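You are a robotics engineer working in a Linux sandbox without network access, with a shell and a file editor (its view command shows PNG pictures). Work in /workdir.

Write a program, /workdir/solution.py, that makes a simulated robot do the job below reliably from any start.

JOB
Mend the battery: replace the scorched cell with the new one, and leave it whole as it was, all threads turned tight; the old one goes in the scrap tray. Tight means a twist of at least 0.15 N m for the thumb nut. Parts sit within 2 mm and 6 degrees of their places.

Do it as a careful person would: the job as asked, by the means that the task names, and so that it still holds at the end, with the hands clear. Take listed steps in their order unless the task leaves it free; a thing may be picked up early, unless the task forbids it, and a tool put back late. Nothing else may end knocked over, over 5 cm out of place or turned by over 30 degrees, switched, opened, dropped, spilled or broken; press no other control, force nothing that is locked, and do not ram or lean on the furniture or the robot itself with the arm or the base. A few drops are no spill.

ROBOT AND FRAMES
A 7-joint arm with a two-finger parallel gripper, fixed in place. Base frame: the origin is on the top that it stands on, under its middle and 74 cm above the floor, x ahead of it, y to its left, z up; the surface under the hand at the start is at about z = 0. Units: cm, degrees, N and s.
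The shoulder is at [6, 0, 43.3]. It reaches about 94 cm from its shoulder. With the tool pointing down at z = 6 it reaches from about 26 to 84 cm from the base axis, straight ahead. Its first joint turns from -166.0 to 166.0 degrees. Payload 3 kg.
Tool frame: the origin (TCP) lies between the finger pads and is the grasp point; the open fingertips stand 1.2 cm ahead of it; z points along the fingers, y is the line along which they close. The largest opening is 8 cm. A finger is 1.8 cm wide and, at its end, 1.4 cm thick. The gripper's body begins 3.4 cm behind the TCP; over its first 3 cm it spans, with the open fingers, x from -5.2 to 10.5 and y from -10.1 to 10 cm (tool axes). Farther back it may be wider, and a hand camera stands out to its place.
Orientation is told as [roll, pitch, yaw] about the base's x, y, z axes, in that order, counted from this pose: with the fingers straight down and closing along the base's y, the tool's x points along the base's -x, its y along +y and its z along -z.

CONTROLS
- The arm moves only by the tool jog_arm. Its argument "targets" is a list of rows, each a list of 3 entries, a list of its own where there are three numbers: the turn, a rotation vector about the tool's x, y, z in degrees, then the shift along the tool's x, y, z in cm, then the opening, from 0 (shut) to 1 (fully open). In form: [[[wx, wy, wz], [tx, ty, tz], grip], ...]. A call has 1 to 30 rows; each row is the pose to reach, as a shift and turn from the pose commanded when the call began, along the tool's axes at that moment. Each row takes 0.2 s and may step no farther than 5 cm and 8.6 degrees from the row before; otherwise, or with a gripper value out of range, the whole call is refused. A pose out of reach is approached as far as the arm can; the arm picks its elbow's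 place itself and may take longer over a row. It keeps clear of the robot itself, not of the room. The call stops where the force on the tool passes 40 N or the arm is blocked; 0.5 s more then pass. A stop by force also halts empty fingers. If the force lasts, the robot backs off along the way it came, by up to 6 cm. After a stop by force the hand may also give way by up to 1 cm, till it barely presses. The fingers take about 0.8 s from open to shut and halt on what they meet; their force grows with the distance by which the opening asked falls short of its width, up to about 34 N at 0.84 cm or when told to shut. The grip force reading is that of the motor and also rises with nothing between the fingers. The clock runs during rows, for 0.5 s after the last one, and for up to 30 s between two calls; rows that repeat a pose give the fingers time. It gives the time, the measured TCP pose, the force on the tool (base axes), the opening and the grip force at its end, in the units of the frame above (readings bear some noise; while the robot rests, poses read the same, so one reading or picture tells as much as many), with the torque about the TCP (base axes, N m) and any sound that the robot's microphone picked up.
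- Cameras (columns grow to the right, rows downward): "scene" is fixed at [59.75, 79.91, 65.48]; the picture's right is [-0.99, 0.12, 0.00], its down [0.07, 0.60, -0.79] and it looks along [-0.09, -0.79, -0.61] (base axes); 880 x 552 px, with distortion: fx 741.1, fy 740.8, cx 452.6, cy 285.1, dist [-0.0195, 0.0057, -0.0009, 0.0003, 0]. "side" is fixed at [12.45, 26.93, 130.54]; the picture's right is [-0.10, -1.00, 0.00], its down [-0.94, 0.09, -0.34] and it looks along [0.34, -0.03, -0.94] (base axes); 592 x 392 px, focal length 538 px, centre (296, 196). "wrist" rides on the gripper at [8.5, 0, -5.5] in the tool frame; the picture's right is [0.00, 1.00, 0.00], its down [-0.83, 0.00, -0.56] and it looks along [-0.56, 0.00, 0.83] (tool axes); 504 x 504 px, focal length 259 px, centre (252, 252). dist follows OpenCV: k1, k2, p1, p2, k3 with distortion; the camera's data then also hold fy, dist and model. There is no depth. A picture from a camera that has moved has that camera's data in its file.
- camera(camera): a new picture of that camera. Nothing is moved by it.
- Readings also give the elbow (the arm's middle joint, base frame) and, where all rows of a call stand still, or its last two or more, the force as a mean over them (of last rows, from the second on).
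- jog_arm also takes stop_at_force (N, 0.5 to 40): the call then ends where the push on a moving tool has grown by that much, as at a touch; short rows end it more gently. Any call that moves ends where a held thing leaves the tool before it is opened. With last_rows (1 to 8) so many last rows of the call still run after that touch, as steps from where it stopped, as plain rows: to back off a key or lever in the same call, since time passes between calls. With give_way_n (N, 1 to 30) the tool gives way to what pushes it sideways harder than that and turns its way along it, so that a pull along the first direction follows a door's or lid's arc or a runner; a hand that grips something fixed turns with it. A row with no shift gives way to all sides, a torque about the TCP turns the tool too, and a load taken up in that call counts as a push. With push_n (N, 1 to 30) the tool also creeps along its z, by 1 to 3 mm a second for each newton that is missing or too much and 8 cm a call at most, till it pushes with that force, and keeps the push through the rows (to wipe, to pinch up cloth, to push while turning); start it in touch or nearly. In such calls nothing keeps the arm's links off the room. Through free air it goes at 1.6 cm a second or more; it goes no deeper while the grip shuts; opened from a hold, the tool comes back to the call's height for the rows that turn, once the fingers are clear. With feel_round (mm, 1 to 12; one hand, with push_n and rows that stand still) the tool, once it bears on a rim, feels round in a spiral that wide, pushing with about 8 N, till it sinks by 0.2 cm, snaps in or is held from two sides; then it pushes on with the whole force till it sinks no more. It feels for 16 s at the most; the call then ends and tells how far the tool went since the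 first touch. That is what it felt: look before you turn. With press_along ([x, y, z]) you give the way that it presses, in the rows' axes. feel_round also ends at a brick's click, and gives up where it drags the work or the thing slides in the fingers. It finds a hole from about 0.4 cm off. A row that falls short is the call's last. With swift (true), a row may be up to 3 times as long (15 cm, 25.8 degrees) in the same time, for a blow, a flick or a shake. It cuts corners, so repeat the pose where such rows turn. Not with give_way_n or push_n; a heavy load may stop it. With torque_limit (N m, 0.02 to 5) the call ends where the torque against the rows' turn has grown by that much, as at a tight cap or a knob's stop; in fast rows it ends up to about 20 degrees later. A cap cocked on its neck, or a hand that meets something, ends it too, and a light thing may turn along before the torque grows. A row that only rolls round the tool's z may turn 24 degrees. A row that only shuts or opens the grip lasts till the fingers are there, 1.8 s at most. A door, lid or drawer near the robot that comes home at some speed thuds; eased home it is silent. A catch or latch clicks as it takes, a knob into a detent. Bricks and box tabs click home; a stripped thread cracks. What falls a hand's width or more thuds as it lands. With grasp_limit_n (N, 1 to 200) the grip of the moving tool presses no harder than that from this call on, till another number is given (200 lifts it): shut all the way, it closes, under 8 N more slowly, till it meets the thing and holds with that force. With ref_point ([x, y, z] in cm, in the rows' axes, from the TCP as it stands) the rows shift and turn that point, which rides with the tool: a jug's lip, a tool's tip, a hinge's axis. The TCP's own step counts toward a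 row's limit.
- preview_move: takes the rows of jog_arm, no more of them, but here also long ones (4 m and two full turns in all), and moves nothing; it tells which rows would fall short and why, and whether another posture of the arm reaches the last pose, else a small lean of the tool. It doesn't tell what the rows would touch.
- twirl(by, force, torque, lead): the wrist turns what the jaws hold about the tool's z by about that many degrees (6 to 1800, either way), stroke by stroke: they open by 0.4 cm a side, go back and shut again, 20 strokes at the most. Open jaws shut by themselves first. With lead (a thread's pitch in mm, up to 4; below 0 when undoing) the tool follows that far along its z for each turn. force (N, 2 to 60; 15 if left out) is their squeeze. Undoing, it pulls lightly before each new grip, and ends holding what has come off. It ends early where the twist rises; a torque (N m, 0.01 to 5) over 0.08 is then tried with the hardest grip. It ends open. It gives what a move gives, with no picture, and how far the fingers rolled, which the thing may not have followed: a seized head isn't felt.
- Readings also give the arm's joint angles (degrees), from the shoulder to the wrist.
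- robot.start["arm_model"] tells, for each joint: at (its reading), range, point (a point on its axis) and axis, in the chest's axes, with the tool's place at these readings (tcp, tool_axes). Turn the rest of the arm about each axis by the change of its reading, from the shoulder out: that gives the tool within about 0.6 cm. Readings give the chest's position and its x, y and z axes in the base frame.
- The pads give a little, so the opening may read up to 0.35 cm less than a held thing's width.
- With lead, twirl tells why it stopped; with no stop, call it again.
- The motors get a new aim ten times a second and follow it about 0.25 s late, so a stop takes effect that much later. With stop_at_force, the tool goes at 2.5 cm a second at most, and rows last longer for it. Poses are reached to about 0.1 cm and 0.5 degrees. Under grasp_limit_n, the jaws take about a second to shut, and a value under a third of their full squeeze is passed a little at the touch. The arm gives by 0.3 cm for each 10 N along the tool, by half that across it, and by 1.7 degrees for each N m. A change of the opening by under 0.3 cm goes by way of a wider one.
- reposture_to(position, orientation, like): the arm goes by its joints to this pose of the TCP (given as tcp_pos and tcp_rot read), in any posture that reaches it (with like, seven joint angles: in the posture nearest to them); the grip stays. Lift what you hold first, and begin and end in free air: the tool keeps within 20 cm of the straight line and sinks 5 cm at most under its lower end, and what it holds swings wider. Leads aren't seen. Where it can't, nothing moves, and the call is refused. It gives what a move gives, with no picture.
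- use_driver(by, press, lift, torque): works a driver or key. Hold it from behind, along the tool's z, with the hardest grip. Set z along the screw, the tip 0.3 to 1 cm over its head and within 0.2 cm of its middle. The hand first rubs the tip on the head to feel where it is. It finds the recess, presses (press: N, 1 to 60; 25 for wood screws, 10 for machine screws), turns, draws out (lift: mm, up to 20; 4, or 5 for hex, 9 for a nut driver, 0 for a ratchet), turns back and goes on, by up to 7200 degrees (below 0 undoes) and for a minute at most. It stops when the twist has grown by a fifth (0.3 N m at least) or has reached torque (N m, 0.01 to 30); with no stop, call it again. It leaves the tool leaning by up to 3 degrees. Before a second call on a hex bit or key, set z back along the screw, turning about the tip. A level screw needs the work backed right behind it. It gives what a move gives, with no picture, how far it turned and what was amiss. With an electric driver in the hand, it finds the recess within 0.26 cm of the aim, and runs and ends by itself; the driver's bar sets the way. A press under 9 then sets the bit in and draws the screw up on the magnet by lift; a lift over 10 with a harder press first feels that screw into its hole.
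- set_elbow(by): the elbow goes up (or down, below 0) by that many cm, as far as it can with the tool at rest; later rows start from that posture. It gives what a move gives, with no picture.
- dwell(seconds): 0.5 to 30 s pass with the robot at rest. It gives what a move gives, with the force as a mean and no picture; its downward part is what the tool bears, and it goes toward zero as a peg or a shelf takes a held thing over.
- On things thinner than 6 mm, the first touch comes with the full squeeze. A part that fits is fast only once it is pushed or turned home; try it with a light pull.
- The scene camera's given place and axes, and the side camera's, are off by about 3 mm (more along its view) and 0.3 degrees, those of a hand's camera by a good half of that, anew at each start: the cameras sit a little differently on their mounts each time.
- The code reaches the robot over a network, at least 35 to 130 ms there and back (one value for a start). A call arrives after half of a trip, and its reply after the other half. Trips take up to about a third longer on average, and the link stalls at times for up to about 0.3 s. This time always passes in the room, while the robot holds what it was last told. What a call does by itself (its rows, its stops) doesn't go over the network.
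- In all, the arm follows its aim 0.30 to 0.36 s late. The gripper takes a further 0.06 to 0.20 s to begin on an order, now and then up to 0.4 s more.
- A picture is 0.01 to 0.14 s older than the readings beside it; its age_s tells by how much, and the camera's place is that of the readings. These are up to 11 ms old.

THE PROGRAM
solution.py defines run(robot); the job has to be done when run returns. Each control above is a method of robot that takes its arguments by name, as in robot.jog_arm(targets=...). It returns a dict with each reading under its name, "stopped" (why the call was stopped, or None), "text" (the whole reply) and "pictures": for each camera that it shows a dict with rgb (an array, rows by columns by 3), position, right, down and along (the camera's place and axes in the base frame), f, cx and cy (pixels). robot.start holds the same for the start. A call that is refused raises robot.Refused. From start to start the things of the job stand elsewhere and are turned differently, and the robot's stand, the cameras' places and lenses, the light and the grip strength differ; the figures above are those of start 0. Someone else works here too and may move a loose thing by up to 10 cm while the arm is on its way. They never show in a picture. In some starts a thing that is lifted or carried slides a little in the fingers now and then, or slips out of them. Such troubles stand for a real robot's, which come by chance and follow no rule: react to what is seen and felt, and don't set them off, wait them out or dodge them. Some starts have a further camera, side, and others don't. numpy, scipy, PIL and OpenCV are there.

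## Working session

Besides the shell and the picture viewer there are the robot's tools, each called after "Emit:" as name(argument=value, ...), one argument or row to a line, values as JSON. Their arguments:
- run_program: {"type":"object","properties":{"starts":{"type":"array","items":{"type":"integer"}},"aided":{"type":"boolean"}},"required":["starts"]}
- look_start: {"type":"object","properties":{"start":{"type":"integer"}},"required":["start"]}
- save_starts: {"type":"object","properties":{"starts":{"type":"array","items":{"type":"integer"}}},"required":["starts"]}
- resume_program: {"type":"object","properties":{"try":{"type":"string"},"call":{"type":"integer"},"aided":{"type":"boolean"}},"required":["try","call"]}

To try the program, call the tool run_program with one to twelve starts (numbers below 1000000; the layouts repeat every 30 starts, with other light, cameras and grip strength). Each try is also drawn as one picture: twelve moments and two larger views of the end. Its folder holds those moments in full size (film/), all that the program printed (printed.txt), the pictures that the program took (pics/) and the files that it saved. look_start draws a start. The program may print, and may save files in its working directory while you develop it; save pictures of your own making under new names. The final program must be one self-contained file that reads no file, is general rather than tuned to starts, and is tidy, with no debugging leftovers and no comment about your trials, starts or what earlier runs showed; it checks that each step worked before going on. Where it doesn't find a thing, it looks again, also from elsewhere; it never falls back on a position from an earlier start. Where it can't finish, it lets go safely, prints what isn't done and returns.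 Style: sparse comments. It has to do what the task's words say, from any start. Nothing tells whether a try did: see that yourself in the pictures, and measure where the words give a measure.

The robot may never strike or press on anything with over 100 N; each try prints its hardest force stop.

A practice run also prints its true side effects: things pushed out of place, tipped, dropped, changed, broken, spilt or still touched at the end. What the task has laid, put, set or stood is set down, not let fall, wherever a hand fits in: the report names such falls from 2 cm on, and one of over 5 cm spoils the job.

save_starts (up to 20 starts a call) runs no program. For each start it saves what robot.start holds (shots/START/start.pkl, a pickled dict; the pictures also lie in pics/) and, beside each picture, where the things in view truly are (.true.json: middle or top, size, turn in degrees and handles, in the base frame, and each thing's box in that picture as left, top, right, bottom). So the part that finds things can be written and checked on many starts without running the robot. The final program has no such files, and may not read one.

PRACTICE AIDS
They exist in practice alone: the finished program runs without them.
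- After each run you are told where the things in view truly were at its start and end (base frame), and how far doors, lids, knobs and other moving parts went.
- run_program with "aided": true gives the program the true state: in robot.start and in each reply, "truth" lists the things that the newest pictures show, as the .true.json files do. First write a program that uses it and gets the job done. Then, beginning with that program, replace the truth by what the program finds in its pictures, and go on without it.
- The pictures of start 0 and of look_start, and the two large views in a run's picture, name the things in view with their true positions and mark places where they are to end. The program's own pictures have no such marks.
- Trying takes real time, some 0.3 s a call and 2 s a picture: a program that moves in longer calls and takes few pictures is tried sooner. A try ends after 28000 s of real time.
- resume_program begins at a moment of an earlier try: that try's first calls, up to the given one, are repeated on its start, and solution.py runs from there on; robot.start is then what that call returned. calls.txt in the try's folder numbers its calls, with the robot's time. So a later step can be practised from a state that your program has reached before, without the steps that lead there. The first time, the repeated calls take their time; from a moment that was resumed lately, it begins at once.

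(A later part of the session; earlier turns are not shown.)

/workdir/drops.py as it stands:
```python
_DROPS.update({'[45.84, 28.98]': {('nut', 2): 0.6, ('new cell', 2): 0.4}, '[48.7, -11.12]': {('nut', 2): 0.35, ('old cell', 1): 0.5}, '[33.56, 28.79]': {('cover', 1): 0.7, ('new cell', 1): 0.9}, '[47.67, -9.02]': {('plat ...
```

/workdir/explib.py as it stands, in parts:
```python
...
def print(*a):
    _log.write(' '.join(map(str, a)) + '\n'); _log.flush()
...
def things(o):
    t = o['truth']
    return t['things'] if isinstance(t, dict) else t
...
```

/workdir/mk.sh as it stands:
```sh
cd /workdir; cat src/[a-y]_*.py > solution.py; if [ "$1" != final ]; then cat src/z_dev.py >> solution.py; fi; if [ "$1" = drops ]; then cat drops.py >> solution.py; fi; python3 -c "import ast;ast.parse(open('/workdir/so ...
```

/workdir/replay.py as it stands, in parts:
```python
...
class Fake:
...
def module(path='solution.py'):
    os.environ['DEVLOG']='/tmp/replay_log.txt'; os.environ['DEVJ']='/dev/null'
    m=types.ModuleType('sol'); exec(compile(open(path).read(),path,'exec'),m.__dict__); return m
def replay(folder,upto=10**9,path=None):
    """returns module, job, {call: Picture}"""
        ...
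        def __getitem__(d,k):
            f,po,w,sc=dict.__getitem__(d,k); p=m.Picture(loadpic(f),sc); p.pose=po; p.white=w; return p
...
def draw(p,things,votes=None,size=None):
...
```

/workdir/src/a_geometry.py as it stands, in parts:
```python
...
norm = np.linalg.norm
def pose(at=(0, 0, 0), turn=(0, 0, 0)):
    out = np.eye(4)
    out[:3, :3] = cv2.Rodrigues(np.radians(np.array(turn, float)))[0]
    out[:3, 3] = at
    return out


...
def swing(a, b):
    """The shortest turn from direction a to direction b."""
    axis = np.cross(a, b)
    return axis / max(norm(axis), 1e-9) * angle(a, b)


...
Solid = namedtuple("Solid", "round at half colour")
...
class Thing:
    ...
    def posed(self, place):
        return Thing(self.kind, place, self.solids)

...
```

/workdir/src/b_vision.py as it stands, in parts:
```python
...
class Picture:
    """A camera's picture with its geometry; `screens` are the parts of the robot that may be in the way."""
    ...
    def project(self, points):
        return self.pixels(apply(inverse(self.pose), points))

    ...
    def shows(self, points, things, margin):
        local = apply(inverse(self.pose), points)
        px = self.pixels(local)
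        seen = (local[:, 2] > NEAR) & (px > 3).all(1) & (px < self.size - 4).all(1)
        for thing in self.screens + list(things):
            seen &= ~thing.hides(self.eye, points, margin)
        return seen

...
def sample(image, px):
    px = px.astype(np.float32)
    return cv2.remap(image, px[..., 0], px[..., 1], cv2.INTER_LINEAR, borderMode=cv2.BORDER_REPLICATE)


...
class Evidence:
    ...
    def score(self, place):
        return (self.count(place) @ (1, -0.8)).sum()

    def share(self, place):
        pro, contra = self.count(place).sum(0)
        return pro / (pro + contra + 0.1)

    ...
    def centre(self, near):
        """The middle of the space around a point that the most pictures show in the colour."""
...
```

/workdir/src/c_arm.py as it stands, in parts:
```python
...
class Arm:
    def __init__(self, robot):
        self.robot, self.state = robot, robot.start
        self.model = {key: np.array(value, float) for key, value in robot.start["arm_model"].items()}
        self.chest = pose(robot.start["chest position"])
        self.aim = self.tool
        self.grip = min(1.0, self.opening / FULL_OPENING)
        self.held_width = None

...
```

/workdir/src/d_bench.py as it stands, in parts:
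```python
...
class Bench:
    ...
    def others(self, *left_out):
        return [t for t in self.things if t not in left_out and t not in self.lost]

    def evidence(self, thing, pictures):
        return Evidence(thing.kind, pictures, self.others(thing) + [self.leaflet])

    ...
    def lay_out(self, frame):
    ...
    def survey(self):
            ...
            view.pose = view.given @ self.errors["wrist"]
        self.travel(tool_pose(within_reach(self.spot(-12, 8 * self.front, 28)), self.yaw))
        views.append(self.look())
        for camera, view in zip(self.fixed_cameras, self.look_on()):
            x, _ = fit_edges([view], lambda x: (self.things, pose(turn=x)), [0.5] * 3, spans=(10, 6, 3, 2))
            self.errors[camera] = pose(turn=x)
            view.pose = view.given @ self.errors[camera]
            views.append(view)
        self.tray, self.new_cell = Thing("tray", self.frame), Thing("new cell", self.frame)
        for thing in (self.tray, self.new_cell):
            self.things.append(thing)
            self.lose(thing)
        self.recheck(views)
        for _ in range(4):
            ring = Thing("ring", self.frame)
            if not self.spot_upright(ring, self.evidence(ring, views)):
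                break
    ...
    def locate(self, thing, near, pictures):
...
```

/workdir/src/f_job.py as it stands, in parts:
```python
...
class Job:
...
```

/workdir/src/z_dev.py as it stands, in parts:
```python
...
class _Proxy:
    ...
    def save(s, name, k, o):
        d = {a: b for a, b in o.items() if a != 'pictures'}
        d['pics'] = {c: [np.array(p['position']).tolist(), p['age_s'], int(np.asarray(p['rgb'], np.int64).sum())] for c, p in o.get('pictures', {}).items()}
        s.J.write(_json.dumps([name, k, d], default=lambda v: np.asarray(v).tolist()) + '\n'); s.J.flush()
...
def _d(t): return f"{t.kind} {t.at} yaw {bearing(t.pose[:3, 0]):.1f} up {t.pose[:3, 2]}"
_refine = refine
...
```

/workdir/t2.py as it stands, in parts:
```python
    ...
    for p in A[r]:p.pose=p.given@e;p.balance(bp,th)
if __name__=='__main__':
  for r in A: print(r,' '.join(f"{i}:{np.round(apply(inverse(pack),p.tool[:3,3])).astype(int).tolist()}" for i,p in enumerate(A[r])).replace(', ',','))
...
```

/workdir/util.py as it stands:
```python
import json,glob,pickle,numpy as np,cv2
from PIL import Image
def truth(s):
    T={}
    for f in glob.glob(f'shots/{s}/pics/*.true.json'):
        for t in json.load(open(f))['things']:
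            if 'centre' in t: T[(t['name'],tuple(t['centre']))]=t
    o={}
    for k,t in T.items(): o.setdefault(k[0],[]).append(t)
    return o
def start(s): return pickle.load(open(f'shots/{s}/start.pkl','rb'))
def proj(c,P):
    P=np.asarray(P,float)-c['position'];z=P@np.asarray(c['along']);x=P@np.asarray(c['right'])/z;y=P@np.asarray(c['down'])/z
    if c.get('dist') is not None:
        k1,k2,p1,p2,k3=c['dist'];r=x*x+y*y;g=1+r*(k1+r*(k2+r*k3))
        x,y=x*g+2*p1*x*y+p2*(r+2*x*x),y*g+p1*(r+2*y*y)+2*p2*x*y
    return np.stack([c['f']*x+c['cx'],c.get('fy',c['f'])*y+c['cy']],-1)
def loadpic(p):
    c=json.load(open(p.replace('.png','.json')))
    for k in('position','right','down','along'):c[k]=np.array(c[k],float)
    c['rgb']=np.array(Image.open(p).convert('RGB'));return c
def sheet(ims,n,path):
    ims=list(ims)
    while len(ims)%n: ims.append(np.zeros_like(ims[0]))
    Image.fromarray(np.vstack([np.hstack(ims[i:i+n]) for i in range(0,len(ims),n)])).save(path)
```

```bash
cd /workdir && sed -n '300,316p' runs/018_start25/log.txt | cut -c1-150 | grep -v '^[0-9]'; echo; sed -n '249,335p' runs/018_start26/log.txt | cut -c1-210 | grep -v 'refine\|look ' ; echo; sed -n '361,393p' runs/018_start26/log.txt | cut -c1-210 | grep -v 'refine\|look '
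```

```text
   TRUTH contact plate [50.7, 17.8, 2.4] yaw -122.0 tilt 110
   . refine plate [50.92 17.76  1.53] yaw -122.3 up [ 0. -0.  1.] d [ 0.09 -0.24  0.  ] q 0.35
   . refine plate [49.39 17.95  3.75] yaw -122.3 up [ 0.27 -0.17  0.95] d [-0.04  0.05  0.05] q 0.36
   . refine plate [51.78 14.75  2.57] yaw 95.7 up [ 0.  0. -1.] d [ 0.15 -0.05  0.  ] q 0.07
   . refine plate [49.8  13.89  2.24] yaw 118.1 up [-0.03  0.11 -0.99] d [-0.03 -0.   -0.36] q 0.05
   . refine plate [50.5  16.95  2.54] yaw -122.0 up [-0.8   0.5  -0.33] d [0.17 0.16 0.  ] q 0.23

   # search FOUND cover [60.38 26.27  4.84] yaw 58.9 up [-0.84  0.47 -0.26] cpu 3.6
137 remove/tidy/pick/reach_for/travel/move jog_a t 546.7 [60.06, 27.47, 14.45] [0.2, 0.1, 150.0] op 7.92 Fz -0.2 j [12, -14, 32] 
138 remove/tidy/pick/reach_for/travel/move jog_a t 551.1 [56.51, 20.63, 14.43] [-16.4, -23.3, 67.1] op 7.92 Fz 0.0 j [18, 10, -20] 
141 remove/tidy/pick/reach_for/jaws jog_a t 552.2 [56.52, 20.63, 14.44] [-16.4, -23.3, 67.2] op 7.92 Fz -0.5 j [18, 10, -20] 
142 remove/tidy/pick/reach_for/move jog_a t 553.8 [56.59, 20.52, 10.53] [-16.4, -23.3, 67.2] op 7.92 Fz 0.0 j [18, 12, -24] 
144 remove/tidy/pick/reach_for/move jog_a t 555.4 [56.58, 20.52, 9.81] [-16.4, -23.3, 67.2] op 7.92 Fz -0.3 j [18, 12, -25] 
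145 remove/tidy/pick/reach_for/creep jog_a t 557.3 [56.52, 20.58, 7.11] [-16.4, -23.3, 67.2] op 7.92 Fz -0.2 j [17, 11, -27] 
146 remove/tidy/pick/reach_for/settle/move jog_a t 558.9 [56.51, 20.57, 7.02] [-16.4, -23.3, 67.2] op 7.92 Fz 0.1 j [17, 11, -27] 
147 remove/tidy/pick/jaws jog_a t 560.9 [56.51, 20.57, 7.01] [-16.4, -23.3, 67.2] op 6.46 Fz 0.1 j [17, 10, -27] 
   # take cover [60.4  26.28  4.84] yaw 59.0 up [-0.84  0.47 -0.26] in hand [-5.41 -0.    4.9 ] [90.09 -0.21  0.  ] cpu 0.1
149 remove/tidy/pick/lift/<genexpr>/creep jog_a t 564.9 [56.54, 20.62, 14.5] [-16.4, -23.2, 67.2] op 6.46 Fz -1.0 j [18, 12, -20] 
   TRUTH contact plate [67.0, 25.0, 9.9] yaw -135.0 tilt 27
   TRUTH pack cover [60.5, 26.3, 12.3] yaw -121.0 tilt 105
152 remove/tidy/park/set_down/travel/move jog_a t 567.5 [56.52, 20.53, 20.92] [-16.4, -23.2, 67.2] op 6.46 Fz 0.0 j [20, 12, -12] 
153 remove/tidy/park/set_down/travel/move jog_a t 572.2 [57.57, 28.62, 20.87] [-0.9, 59.8, 134.6] op 6.46 Fz -0.5 j [-66, 3, 30] 
154 remove/tidy/park/set_down/travel/raise_elbow set_e t 574.9 [57.66, 28.61, 20.93] [-0.3, 59.7, 135.0] op 6.46 Fz -1.5 j [-7, -72, 61] out of reach, approached as far as the arm can: row 1
155 remove/tidy/park/set_down/travel/move jog_a t 576.4 [57.47, 28.61, 20.99] [-0.2, 59.6, 135.0] op 6.46 Fz -0.5 j [-7, -72, 61] 
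   TRUTH pack cover [58.6, 27.5, 13.9] yaw -50.0 tilt 90
158 remove/tidy/park/set_down/travel/move jog_a t 578.8 [57.47, 28.67, 18.42] [-0.2, 59.6, 135.1] op 6.46 Fz -1.5 j [-7, -73, 60] 
   TRUTH pack cover [58.6, 27.6, 11.3] yaw -48.0 tilt 90
161 remove/tidy/park/set_down/creep jog_a t 581.0 [57.48, 28.67, 16.43] [0.4, 60.0, 135.6] op 6.46 Fz -1.0 j [-7, -73, 60] 
162 remove/tidy/park/set_down/creep jog_a t 583.0 [57.51, 28.66, 15.91] [0.4, 60.0, 135.6] op 6.46 Fz 0.2 j [-7, -73, 60] stopped in row 7
   TRUTH pack cover [58.6, 27.5, 8.8] yaw 68.0 tilt 90
164 remove/tidy/park/set_down/let_go/jaws jog_a t 584.7 [57.51, 28.65, 15.9] [0.4, 60.0, 135.6] op 7.77 Fz 0.2 j [-7, -73, 60] 
165 remove/tidy/park/set_down/let_go/rise/creep jog_a t 586.6 [57.51, 28.65, 18.39] [0.5, 60.0, 135.6] op 7.77 Fz -0.9 j [-6, -73, 60] 
166 remove/find_lost/find_lost/search/jaws jog_a t 587.5 [57.52, 28.66, 18.4] [0.4, 60.0, 135.5] op 7.77 Fz -0.1 j [-6, -73, 60] 
167 remove/find_lost/find_lost/search/look_at/travel/move jog_a t 589.5 [57.52, 28.61, 28.03] [0.4, 59.9, 135.6] op 7.77 Fz -0.1 j [-6, -70, 64] 
168 remove/find_lost/find_lost/search/look_at/travel/move jog_a t 594.4 [50.37, 19.27, 28.01] [-0.2, -0.2, 45.0] op 7.77 Fz 0.2 j [-6, 0, 37] 
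169 remove/find_lost/find_lost/search/look_at/travel/move jog_a t 595.3 [50.37, 19.27, 28.0] [-0.2, -0.1, 45.0] op 7.77 Fz -0.1 j [-6, 0, 37] 
173 remove/find_lost/find_lost/search/examine/look_at/travel/move jog_a t 599.1 [57.44, 27.62, 28.03] [0.0, 0.0, -29.9] op 7.77 Fz -0.5 j [-9, 4, 43] 
174 remove/find_lost/find_lost/search/examine/look_at/travel/move jog_a t 601.2 [57.9, 28.08, 17.17] [2.8, -0.6, -30.0] op 7.79 Fz 27.2 j [-8, 10, 28] 
   TRUTH pack cover [58.8, 27.7, 8.9] yaw 46.0 tilt 87
176 remove/find_lost/find_lost/search/examine/look_at/travel/move jog_a t 605.0 [58.01, 27.34, 17.59] [2.3, -2.0, 60.1] op 7.91 Fz 37.2 j [12, -6, 31] 
   TRUTH pack cover [57.5, 27.3, 9.3] yaw -154.0 tilt 97
178 remove/find_lost/find_lost/search/examine/look_at/travel/move jog_a t 606.4 [58.16, 27.37, 17.69] [2.9, -2.4, 66.8] op 7.76 Fz 3.9 j [15, -7, 32] stopped in row 4: the force on the tool passed its limit at 
   !! Setback the arm did not get to its place
179 recover/rise/creep jog_a t 608.3 [58.02, 27.3, 20.13] [2.0, -2.1, 66.9] op 7.75 Fz -0.8 j [15, -7, 34] 
180 remove/find_lost/find_lost/search/jaws jog_a t 609.2 [58.03, 27.32, 20.15] [1.9, -2.1, 66.9] op 7.75 Fz -0.2 j [15, -7, 34] 
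181 remove/find_lost/find_lost/search/look_at/travel/move jog_a t 611.0 [57.95, 27.43, 27.92] [1.9, -2.1, 66.9] op 7.75 Fz 0.3 j [17, -4, 43] 
182 remove/find_lost/find_lost/search/look_at/travel/move jog_a t 613.1 [50.33, 19.33, 28.0] [-0.9, 0.0, 45.1] op 7.75 Fz 0.1 j [14, -3, 36] 

   # search FOUND cover [58.48 28.4   8.82] yaw -167.3 up [-0.15  0.99 -0.  ] cpu 3.5
195 remove/pick/reach_for/travel/move jog_a t 634.3 [59.48, 28.21, 18.73] [0.4, 0.3, 150.1] op 7.75 Fz 0.3 j [10, -10, 35] 
196 remove/pick/reach_for/travel/move jog_a t 638.5 [68.98, 27.2, 18.79] [-0.2, 0.1, 45.0] op 7.75 Fz -0.1 j [-10, 10, 44] 
197 remove/pick/reach_for/travel/move jog_a t 640.2 [68.93, 27.17, 14.5] [-0.2, 0.1, 45.0] op 7.75 Fz -0.6 j [-9, 10, 41] 
   TRUTH pack cover [58.3, 28.4, 8.8] yaw 36.0 tilt 90
200 remove/pick/reach_for/jaws jog_a t 641.7 [68.93, 27.17, 14.5] [-0.2, 0.1, 45.0] op 3.79 Fz -0.4 j [-9, 10, 41] 
201 remove/pick/reach_for/move jog_a t 643.2 [68.95, 27.17, 13.16] [-0.2, 0.1, 45.0] op 3.79 Fz -0.3 j [-9, 10, 40] 
203 remove/pick/reach_for/move jog_a t 645.0 [68.95, 27.12, 12.48] [-0.2, 0.1, 45.5] op 3.79 Fz -0.1 j [-9, 10, 39] 
204 remove/pick/reach_for/creep jog_a t 646.9 [68.96, 27.23, 9.77] [-0.2, 0.1, 45.5] op 3.79 Fz -0.3 j [-8, 10, 38] 
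205 remove/pick/reach_for/settle/move jog_a t 648.4 [68.92, 27.19, 9.66] [-0.2, 0.1, 45.5] op 3.79 Fz 0.0 j [-8, 10, 37] 
206 remove/pick/jaws jog_a t 649.5 [68.92, 27.19, 9.65] [-0.2, 0.1, 45.5] op 2.3 Fz 0.3 j [-8, 10, 38] 
   # take plate [66.79 25.02  8.44] yaw 45.5 up [-0.  0.  1.] in hand [3.03 0.02 1.2 ] [ 0.   -0.41  0.  ] cpu 0.1
208 remove/pick/lift/<genexpr>/creep jog_a t 652.2 [68.84, 27.09, 13.62] [-0.2, 0.2, 45.5] op 2.29 Fz -1.1 j [-10, 11, 40] 
   TRUTH contact plate [66.7, 24.9, 12.1] yaw -134.0 tilt 13
   # check_load SLID plate [66.76 24.99 11.61] yaw 45.7 up [-0.15 -0.16  0.98] in hand [2.94 0.02 2.02] [ -0.12 -12.88   0.  ] cpu 0.6
211 remove/park/set_down/travel/move jog_a t 655.6 [68.91, 27.13, 19.53] [-0.2, 0.1, 45.5] op 0.0 Fz -0.5 j [-11, 10, 45] stopped in row 6: the held thing left the tool; the commanded pose is now the measured o
   !! Setback it slipped out of the fingers
212 recover dwell t 659.1 [68.9, 27.14, 19.52] [-0.2, 0.1, 45.5] op 0.0 Fz -0.5 j [-11, 10, 45] 
```

```bash
cd /workdir && cp -r src src_v3 && cat > snap.py <<'E'
"""snapshots of a replayed job that can be loaded into any version of the program"""
from replay import *
import pickle
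def dump_state(m,J):
    b=J.bench; idx=lambda t: None if t is None else b.things.index(t)
    return dict(things=[(t.kind,t.pose.tolist()) for t in b.things], frame=b.frame.tolist(), errors={k:v.tolist() for k,v in b.errors.items()},
        whites={k:np.asarray(v).tolist() for k,v in b.whites.items()}, polarity=b.polarity, loose=[idx(t) for t in b.loose], lost=[idx(t) for t in b.lost],
        named={k:idx(getattr(b,k)) for k in('tray','new_cell')}, plate=idx(J.plate), old=idx(J.old_cell), cells=[idx(c) for c in J.cells],
        seats={idx(k):float(v) for k,v in J.seats.items()}, arm_model=J.arm.robot.start['arm_model'], cams=b.fixed_cameras,
        scene=np.asarray(J.arm.robot.start['pictures']['scene']['position']).tolist(), chest=J.arm.robot.start['chest position'],
        state={k:v for k,v in J.arm.state.items() if k not in('pictures','truth')})
def take(folder,upto,name,npics=40):
    m,J,P=replay(folder,upto); pics={}
    for k in sorted(P)[-npics:]:
        f,po,w,sc=dict.__getitem__(P,k); pics[k]=(f,po,w,[(t.kind,t.pose,[tuple(s) for s in t.solids]) for t in sc])
    os.makedirs('snaps',exist_ok=True); pickle.dump((dump_state(m,J),pics),open(f'snaps/{name}.pkl','wb'))
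def load(m,name):
    S,pics=pickle.load(open(f'snaps/{name}.pkl','rb'))
    r=types.SimpleNamespace(start=dict(S['state']),Refused=Exception); J=m._restore(r,S)
    def P(k):
        f,po,w,sc=pics[k]; p=m.Picture(loadpic(f),[m.Thing(a,b,[m.Solid(*s) for s in c]) for a,b,c in sc]); p.pose=po; p.white=w; return p
    P.keys=sorted(pics); return J,P
if __name__=='__main__':
    for a in sys.argv[1:]:
        f,u,n=a.split(':'); take('runs/'+f,int(u),n)
E
cat >> src/z_dev.py <<'E'
def _restore(robot, S):
    robot.start = dict(robot.start, arm_model=S['arm_model'], pictures={c: {'position': S['scene']} for c in S['cams']})
    robot.start['chest position'] = S['chest']
    J = Job(robot); b = J.bench; b.lay_out(np.array(S['frame']))
    b.things += [Thing(k, None) for k, _ in S['things'][len(b.things):]]; T = b.things
    for t, (_, p) in zip(T, S['things']): t.pose = np.array(p)
    b.errors = {k: np.array(v) for k, v in S['errors'].items()}; b.whites = {k: np.array(v) for k, v in S['whites'].items()}
    b.polarity = S['polarity']; b.loose = [T[i] for i in S['loose']]; b.lost = [T[i] for i in S['lost']]
    for k, i in S['named'].items(): setattr(b, k, T[i])
    J.plate = T[S['plate']]; J.old_cell = None if S['old'] is None else T[S['old']]; J.cells = [T[i] for i in S['cells']]
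    J.seats = {T[int(i)]: v for i, v in S['seats'].items()}
    return J
E
sed -n '195,203p' runs/018_start28/log.txt | cut -c1-100; grep -n '^1[34][0-9] ' runs/018_start28/log.txt | cut -c1-80 | sed -n '5,12p'; sed -n '357,385p' runs/018_start29/log.txt | cut -c1-140 | grep -v refine
(python3 snap.py 018_start21:275:s21 018_start23:154:s23 018_start24:170:s24 018_start25:176:s25 > /dev/null &  python3 snap.py 018_start26:136:s26a 018_start26:194:s26b 018_start26:238:s26c > /dev/null; wait); ls snaps
```

```text
   . refine nut [62.98 24.53  2.11] yaw -24.9 up [-0.  0. -1.] d [0.04 0.03 0.  ] q 0.86
   . refine nut [63.13 24.5   2.26] yaw -18.2 up [-0.47  0.19 -0.86] d [0.09 0.1  0.06] q 0.72
   . refine nut [63.03 24.4   2.54] yaw 134.9 up [-0.72  0.7  -0.  ] d [-0.01 -0.1  -0.  ] q 0.48
   . refine nut [63.14 24.52  2.28] yaw -148.0 up [-0.53  0.14 -0.84] d [-0.01  0.03  0.08] q 0.70
   . refine nut [62.97 24.7   2.34] yaw -7.4 up [-0.66  0.09  0.75] d [-0.08  0.1  -0.  ] q 0.53
   . refine nut [63.12 24.58  1.78] yaw 62.5 up [-0.54 -0.2   0.82] d [-0.03  0.08 -0.02] q 0.73
   # search FOUND nut [62.98 24.53  2.11] yaw -24.9 up [-0.  0. -1.] cpu 3.0
138 remove/pick/reach_for/travel/move jog_a t 563.1 [64.25, 24.66, 14.52] [0.1, -0.1, 175.0] op 7.97
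139 remove/pick/reach_for/travel/move jog_a t 567.9 [56.17, 14.56, 14.47] [-0.1, -0.1, 45.3] op 7.97
189:134 remove/find_lost/find_lost/search/examine/look_at/travel/move jog_a t 55
190:135 remove/find_lost/find_lost/search/examine/look_at/travel/raise_elbow set
191:136 remove/find_lost/find_lost/search/examine/look_at/travel/move jog_a t 55
192:137 remove/find_lost/find_lost/search/examine/look_at/look wrist
202:138 remove/pick/reach_for/travel/move jog_a t 563.1 [64.25, 24.66, 14.52] [0
203:139 remove/pick/reach_for/travel/move jog_a t 567.9 [56.17, 14.56, 14.47] [-
204:140 remove/pick/reach_for/look wrist
205:141 remove/pick/reach_for/look scene
   !! PROVOKED old cell 1
186 scrap/set_down/travel/move jog_a t 610.5 [65.14, 8.9, 16.47] [-0.2, 0.4, 37.6] op 0.02 Fz -0.2 j [9, -10, 32] 
   !! Setback it slipped out of the fingers
187 recover dwell t 614.1 [65.14, 8.9, 16.47] [-0.2, 0.4, 37.6] op 0.02 Fz -0.4 j [9, -10, 32] 
188 recover/rise/creep jog_a t 616.1 [65.09, 8.88, 18.97] [-0.2, 0.4, 37.6] op 0.02 Fz -0.4 j [10, -9, 35] 
189 scrap/find_lost/find_lost/search/jaws jog_a t 617.9 [65.09, 8.86, 19.03] [-0.2, 0.4, 37.6] op 7.98 Fz 0.5 j [10, -9, 35] 
190 scrap/find_lost/find_lost/search/look_at/travel/move jog_a t 619.9 [65.2, 8.86, 28.06] [-0.2, 0.4, 37.6] op 7.98 Fz -0.9 j [12, -6, 45] 
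191 scrap/find_lost/find_lost/search/look_at/travel/move jog_a t 622.0 [56.89, 0.73, 28.11] [-0.3, 0.1, 44.8] op 7.98 Fz 0.3 j [11, -2, 38] 
192 scrap/find_lost/find_lost/search/look_at/look wrist
   TRUTH scorched cell [59.7, 18.1, 5.1] yaw -123.0 tilt 0
193 scrap/find_lost/find_lost/search/look_on/look scene
194 scrap/find_lost/find_lost/search/look_on/look side
195 scrap/find_lost/find_lost/search/look_at/travel/move jog_a t 624.9 [39.8, -2.88, 28.04] [-0.3, 0.1, 44.8] op 7.98 Fz -0.5 j [7, 4, 34] 
196 scrap/find_lost/find_lost/search/look_at/look wrist
197 scrap/find_lost/find_lost/search/look_on/look scene
198 scrap/find_lost/find_lost/search/look_on/look side
199 scrap/find_lost/find_lost/search/look_at/travel/move jog_a t 627.8 [51.49, 10.01, 28.04] [-0.3, 0.2, 44.8] op 7.98 Fz 0.1 j [17, -1, 36]
200 scrap/find_lost/find_lost/search/look_at/look wrist
201 scrap/find_lost/find_lost/search/look_on/look scene
202 scrap/find_lost/find_lost/search/look_on/look side
203 scrap/find_lost/find_lost/search/look_at/travel/move jog_a t 630.8 [64.24, 22.7, 27.89] [-0.3, 0.2, 44.8] op 7.98 Fz -0.4 j [18, -10, 47
204 scrap/find_lost/find_lost/search/look_at/look wrist
205 scrap/find_lost/find_lost/search/look_on/look scene
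206 scrap/find_lost/find_lost/search/look_on/look side
207 scrap/find_lost/find_lost/search/look_at/travel/move jog_a t 633.9 [50.1, 36.84, 27.88] [-0.3, 0.2, 44.8] op 7.98 Fz -0.3 j [23, -10, 43
208 scrap/find_lost/find_lost/search/look_at/look wrist
209 scrap/find_lost/find_lost/search/look_on/look scene
210 scrap/find_lost/find_lost/search/look_on/look side
211 scrap/find_lost/find_lost/search/look_at/travel/move jog_a t 637.0 [33.68, 19.72, 27.95] [-0.3, 0.1, 44.8] op 7.98 Fz -0.5 j [21, 13, 35
s21.pkl
s23.pkl
s24.pkl
s25.pkl
s26a.pkl
s26b.pkl
s26c.pkl
```

```bash
cd /workdir && (python3 snap.py 018_start28:137:s28 018_start29:212:s29 > /dev/null; ls snaps) && bash mk.sh && cat > t2.py <<'E'
from snap import *
m=module(); J,P=load(m,'s21'); c=J.old_cell
c.pose=m.pose((63.1,10.8,2.31),m.swing(m.Z,np.array([0.6,-0.8,0])))
for k in (249,255,260,264,270):
    p=P(k); print(k)
    e=p.eye-c.at; ax=c.pose[:3,2]; n=e-ax*(e@ax); n/=np.linalg.norm(n); s=np.cross(n,ax)
    for z in (-2.5,0,1.5,2.7):
        pts=np.array([c.at+ax*(z+dz)+0.91*(np.cos(a)*n+np.sin(a)*s) for dz in np.linspace(-.4,.4,5) for a in np.linspace(-1,1,7)])
        t=m.sample(p.tint,p.project(pts)[None])[0]-p.white
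        print('  z',z,np.percentile(t,[10,50,90],axis=0).T.round(2).tolist())
    pts=np.array([c.at*(1,1,0)+1.4*m.Z+ax*z+np.cross(m.Z,ax)*y for z in np.linspace(0,3,5) for y in(-2,2,-1.7,1.7)]); pts=pts[p.shows(pts,J.bench.things,0.2)]
    t=m.sample(p.tint,p.project(pts)[None])[0]-p.white
    print('  board',np.percentile(t,[10,50,90],axis=0).T.round(2).tolist())
E
python3 t2.py
```

```text
s21.pkl
s23.pkl
s24.pkl
s25.pkl
s26a.pkl
s26b.pkl
s26c.pkl
s28.pkl
s29.pkl
249
  z -2.5 [[-0.16, -0.1, -0.06], [-0.32, -0.16, -0.1], [-1.12, -0.31, 0.16]]
  z 0 [[0.01, 0.09, 0.13], [-0.31, -0.15, -0.02], [-1.32, -0.74, -0.29]]
  z 1.5 [[0.0, 0.09, 0.14], [-0.19, -0.06, 0.01], [-1.47, -1.08, -0.63]]
  z 2.7 [[-0.03, 0.04, 0.1], [-0.05, 0.0, 0.03], [-1.65, -0.87, -0.65]]
  board [[-0.05, -0.04, -0.03], [0.04, 0.04, 0.05], [-0.33, -0.29, -0.25]]
255
  z -2.5 [[-0.21, -0.2, -0.17], [-0.4, -0.38, -0.25], [-0.57, -0.04, 0.07]]
  z 0 [[0.06, 0.09, 0.11], [-0.33, -0.24, -0.12], [-1.05, -0.72, -0.59]]
  z 1.5 [[0.03, 0.08, 0.13], [-0.17, -0.1, -0.03], [-1.17, -0.9, -0.65]]
  z 2.7 [[-0.01, 0.05, 0.11], [-0.1, -0.04, 0.0], [-1.14, -0.88, -0.75]]
  board [[-0.06, -0.05, -0.04], [0.02, 0.04, 0.04], [-0.91, -0.73, -0.57]]
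260
  z -2.5 [[-0.2, -0.17, -0.1], [-0.37, -0.33, -0.21], [-1.09, -0.23, -0.01]]
  z 0 [[0.05, 0.09, 0.15], [-0.5, -0.23, -0.03], [-1.44, -0.8, 0.0]]
  z 1.5 [[0.04, 0.07, 0.2], [-0.31, -0.07, -0.0], [-1.68, -1.26, -0.6]]
  z 2.7 [[-0.01, 0.05, 0.12], [-0.08, -0.02, 0.01], [-1.87, -1.33, -0.85]]
  board [[-0.05, -0.04, -0.04], [0.03, 0.05, 0.05], [-0.7, -0.62, -0.53]]
264
  z -2.5 [[-0.21, -0.19, -0.16], [-0.4, -0.36, -0.25], [-0.49, -0.37, -0.22]]
  z 0 [[0.08, 0.11, 0.13], [-0.4, -0.29, -0.18], [-1.3, -0.81, -0.66]]
  z 1.5 [[0.01, 0.12, 0.16], [-0.25, -0.13, -0.01], [-1.4, -1.09, -0.89]]
  z 2.7 [[-0.01, 0.05, 0.17], [-0.15, -0.04, -0.0], [-1.46, -1.18, -0.85]]
  board [[-0.06, -0.05, -0.04], [0.03, 0.04, 0.04], [-0.82, -0.69, -0.54]]
270
  z -2.5 [[-0.21, -0.19, -0.17], [-0.39, -0.37, -0.27], [-0.46, -0.18, -0.07]]
  z 0 [[0.06, 0.09, 0.12], [-0.34, -0.25, -0.16], [-0.95, -0.8, -0.75]]
  z 1.5 [[0.03, 0.08, 0.11], [-0.15, -0.1, -0.03], [-1.07, -1.03, -0.91]]
  z 2.7 [[-0.0, 0.04, 0.08], [-0.08, -0.03, 0.01], [-1.13, -1.02, -0.82]]
  board [[-0.06, -0.05, -0.04], [0.02, 0.03, 0.04], [-0.93, -0.81, -0.66]]
```

```bash
cd /workdir && cat > t2.py <<'E'
from snap import *
m=module(); J,P=load(m,'s25'); c=J.plate; b=J.bench
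print(P.keys[-10:])
pics=[P(k) for k in (170,172,176,166)]
ev=b.evidence(c,pics); at=ev.centre(np.array([50.7,17.8,2.4])); print(at)
def refine(t,*a,**k):
    p,q=m._refine(t,*a,**k); print(m._d(t.posed(p)),'q %.2f'%q,'before %.1f score %.1f share %.2f'%(ev.score(t.pose),ev.score(p),ev.share(p))); return p,q
m.refine=refine
print(b.locate(c,at,pics))
t=m.pose((50.7,17.8,2.4),-122*m.Z)@m.pose(turn=-110*m.X)@m.pose(-.55*m.Z)
p,q=refine(c.posed(t),pics,b.others(c),m.FLAT); print(m._d(c.posed(t)))
sheet([draw(x,[c.posed(p)],v,size=450) for x,v in zip(pics,ev.votes)],4,'view/a.png')
E
python3 t2.py
```

```text
[145, 150, 152, 153, 165, 166, 167, 170, 172, 176]
[49.2 16.3  3. ]
plate [50.9  17.72  1.53] yaw -122.3 up [ 0. -0.  1.] q 0.36 before -0.0 score -1.4 share 0.44
plate [50.02 18.14  3.02] yaw -117.6 up [ 0.17 -0.24  0.95] q 0.33 before 8.6 score 7.7 share 0.49
plate [51.63 17.94  2.57] yaw 95.9 up [ 0.  0. -1.] q 0.04 before -1.8 score -2.2 share 0.21
plate [50.24 15.34  3.92] yaw 129.7 up [-0.04 -0.   -1.  ] q 0.07 before -2.9 score -3.0 share 0.16
plate [50.06 16.25  2.54] yaw -122.1 up [-0.8   0.5  -0.33] q 0.23 before 8.2 score 7.4 share 0.76
plate [50.26 18.1   2.6 ] yaw -122.3 up [-0.79  0.5   0.36] q 0.59 before 32.2 score 37.7 share 0.89
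plate [50.11 16.33  2.54] yaw 57.9 up [-0.8   0.5  -0.33] q 0.22 before 8.2 score 7.7 share 0.77
plate [50.26 18.1   2.61] yaw 57.7 up [-0.79  0.5   0.36] q 0.58 before 32.2 score 37.6 share 0.88
False
plate [50.28 18.09  2.59] yaw -122.3 up [ 0.79 -0.5  -0.34] q 0.77 before 2.7 score 2.4 share 0.55
plate [50.26 18.07  2.59] yaw -122.0 up [ 0.8  -0.5  -0.34]
```

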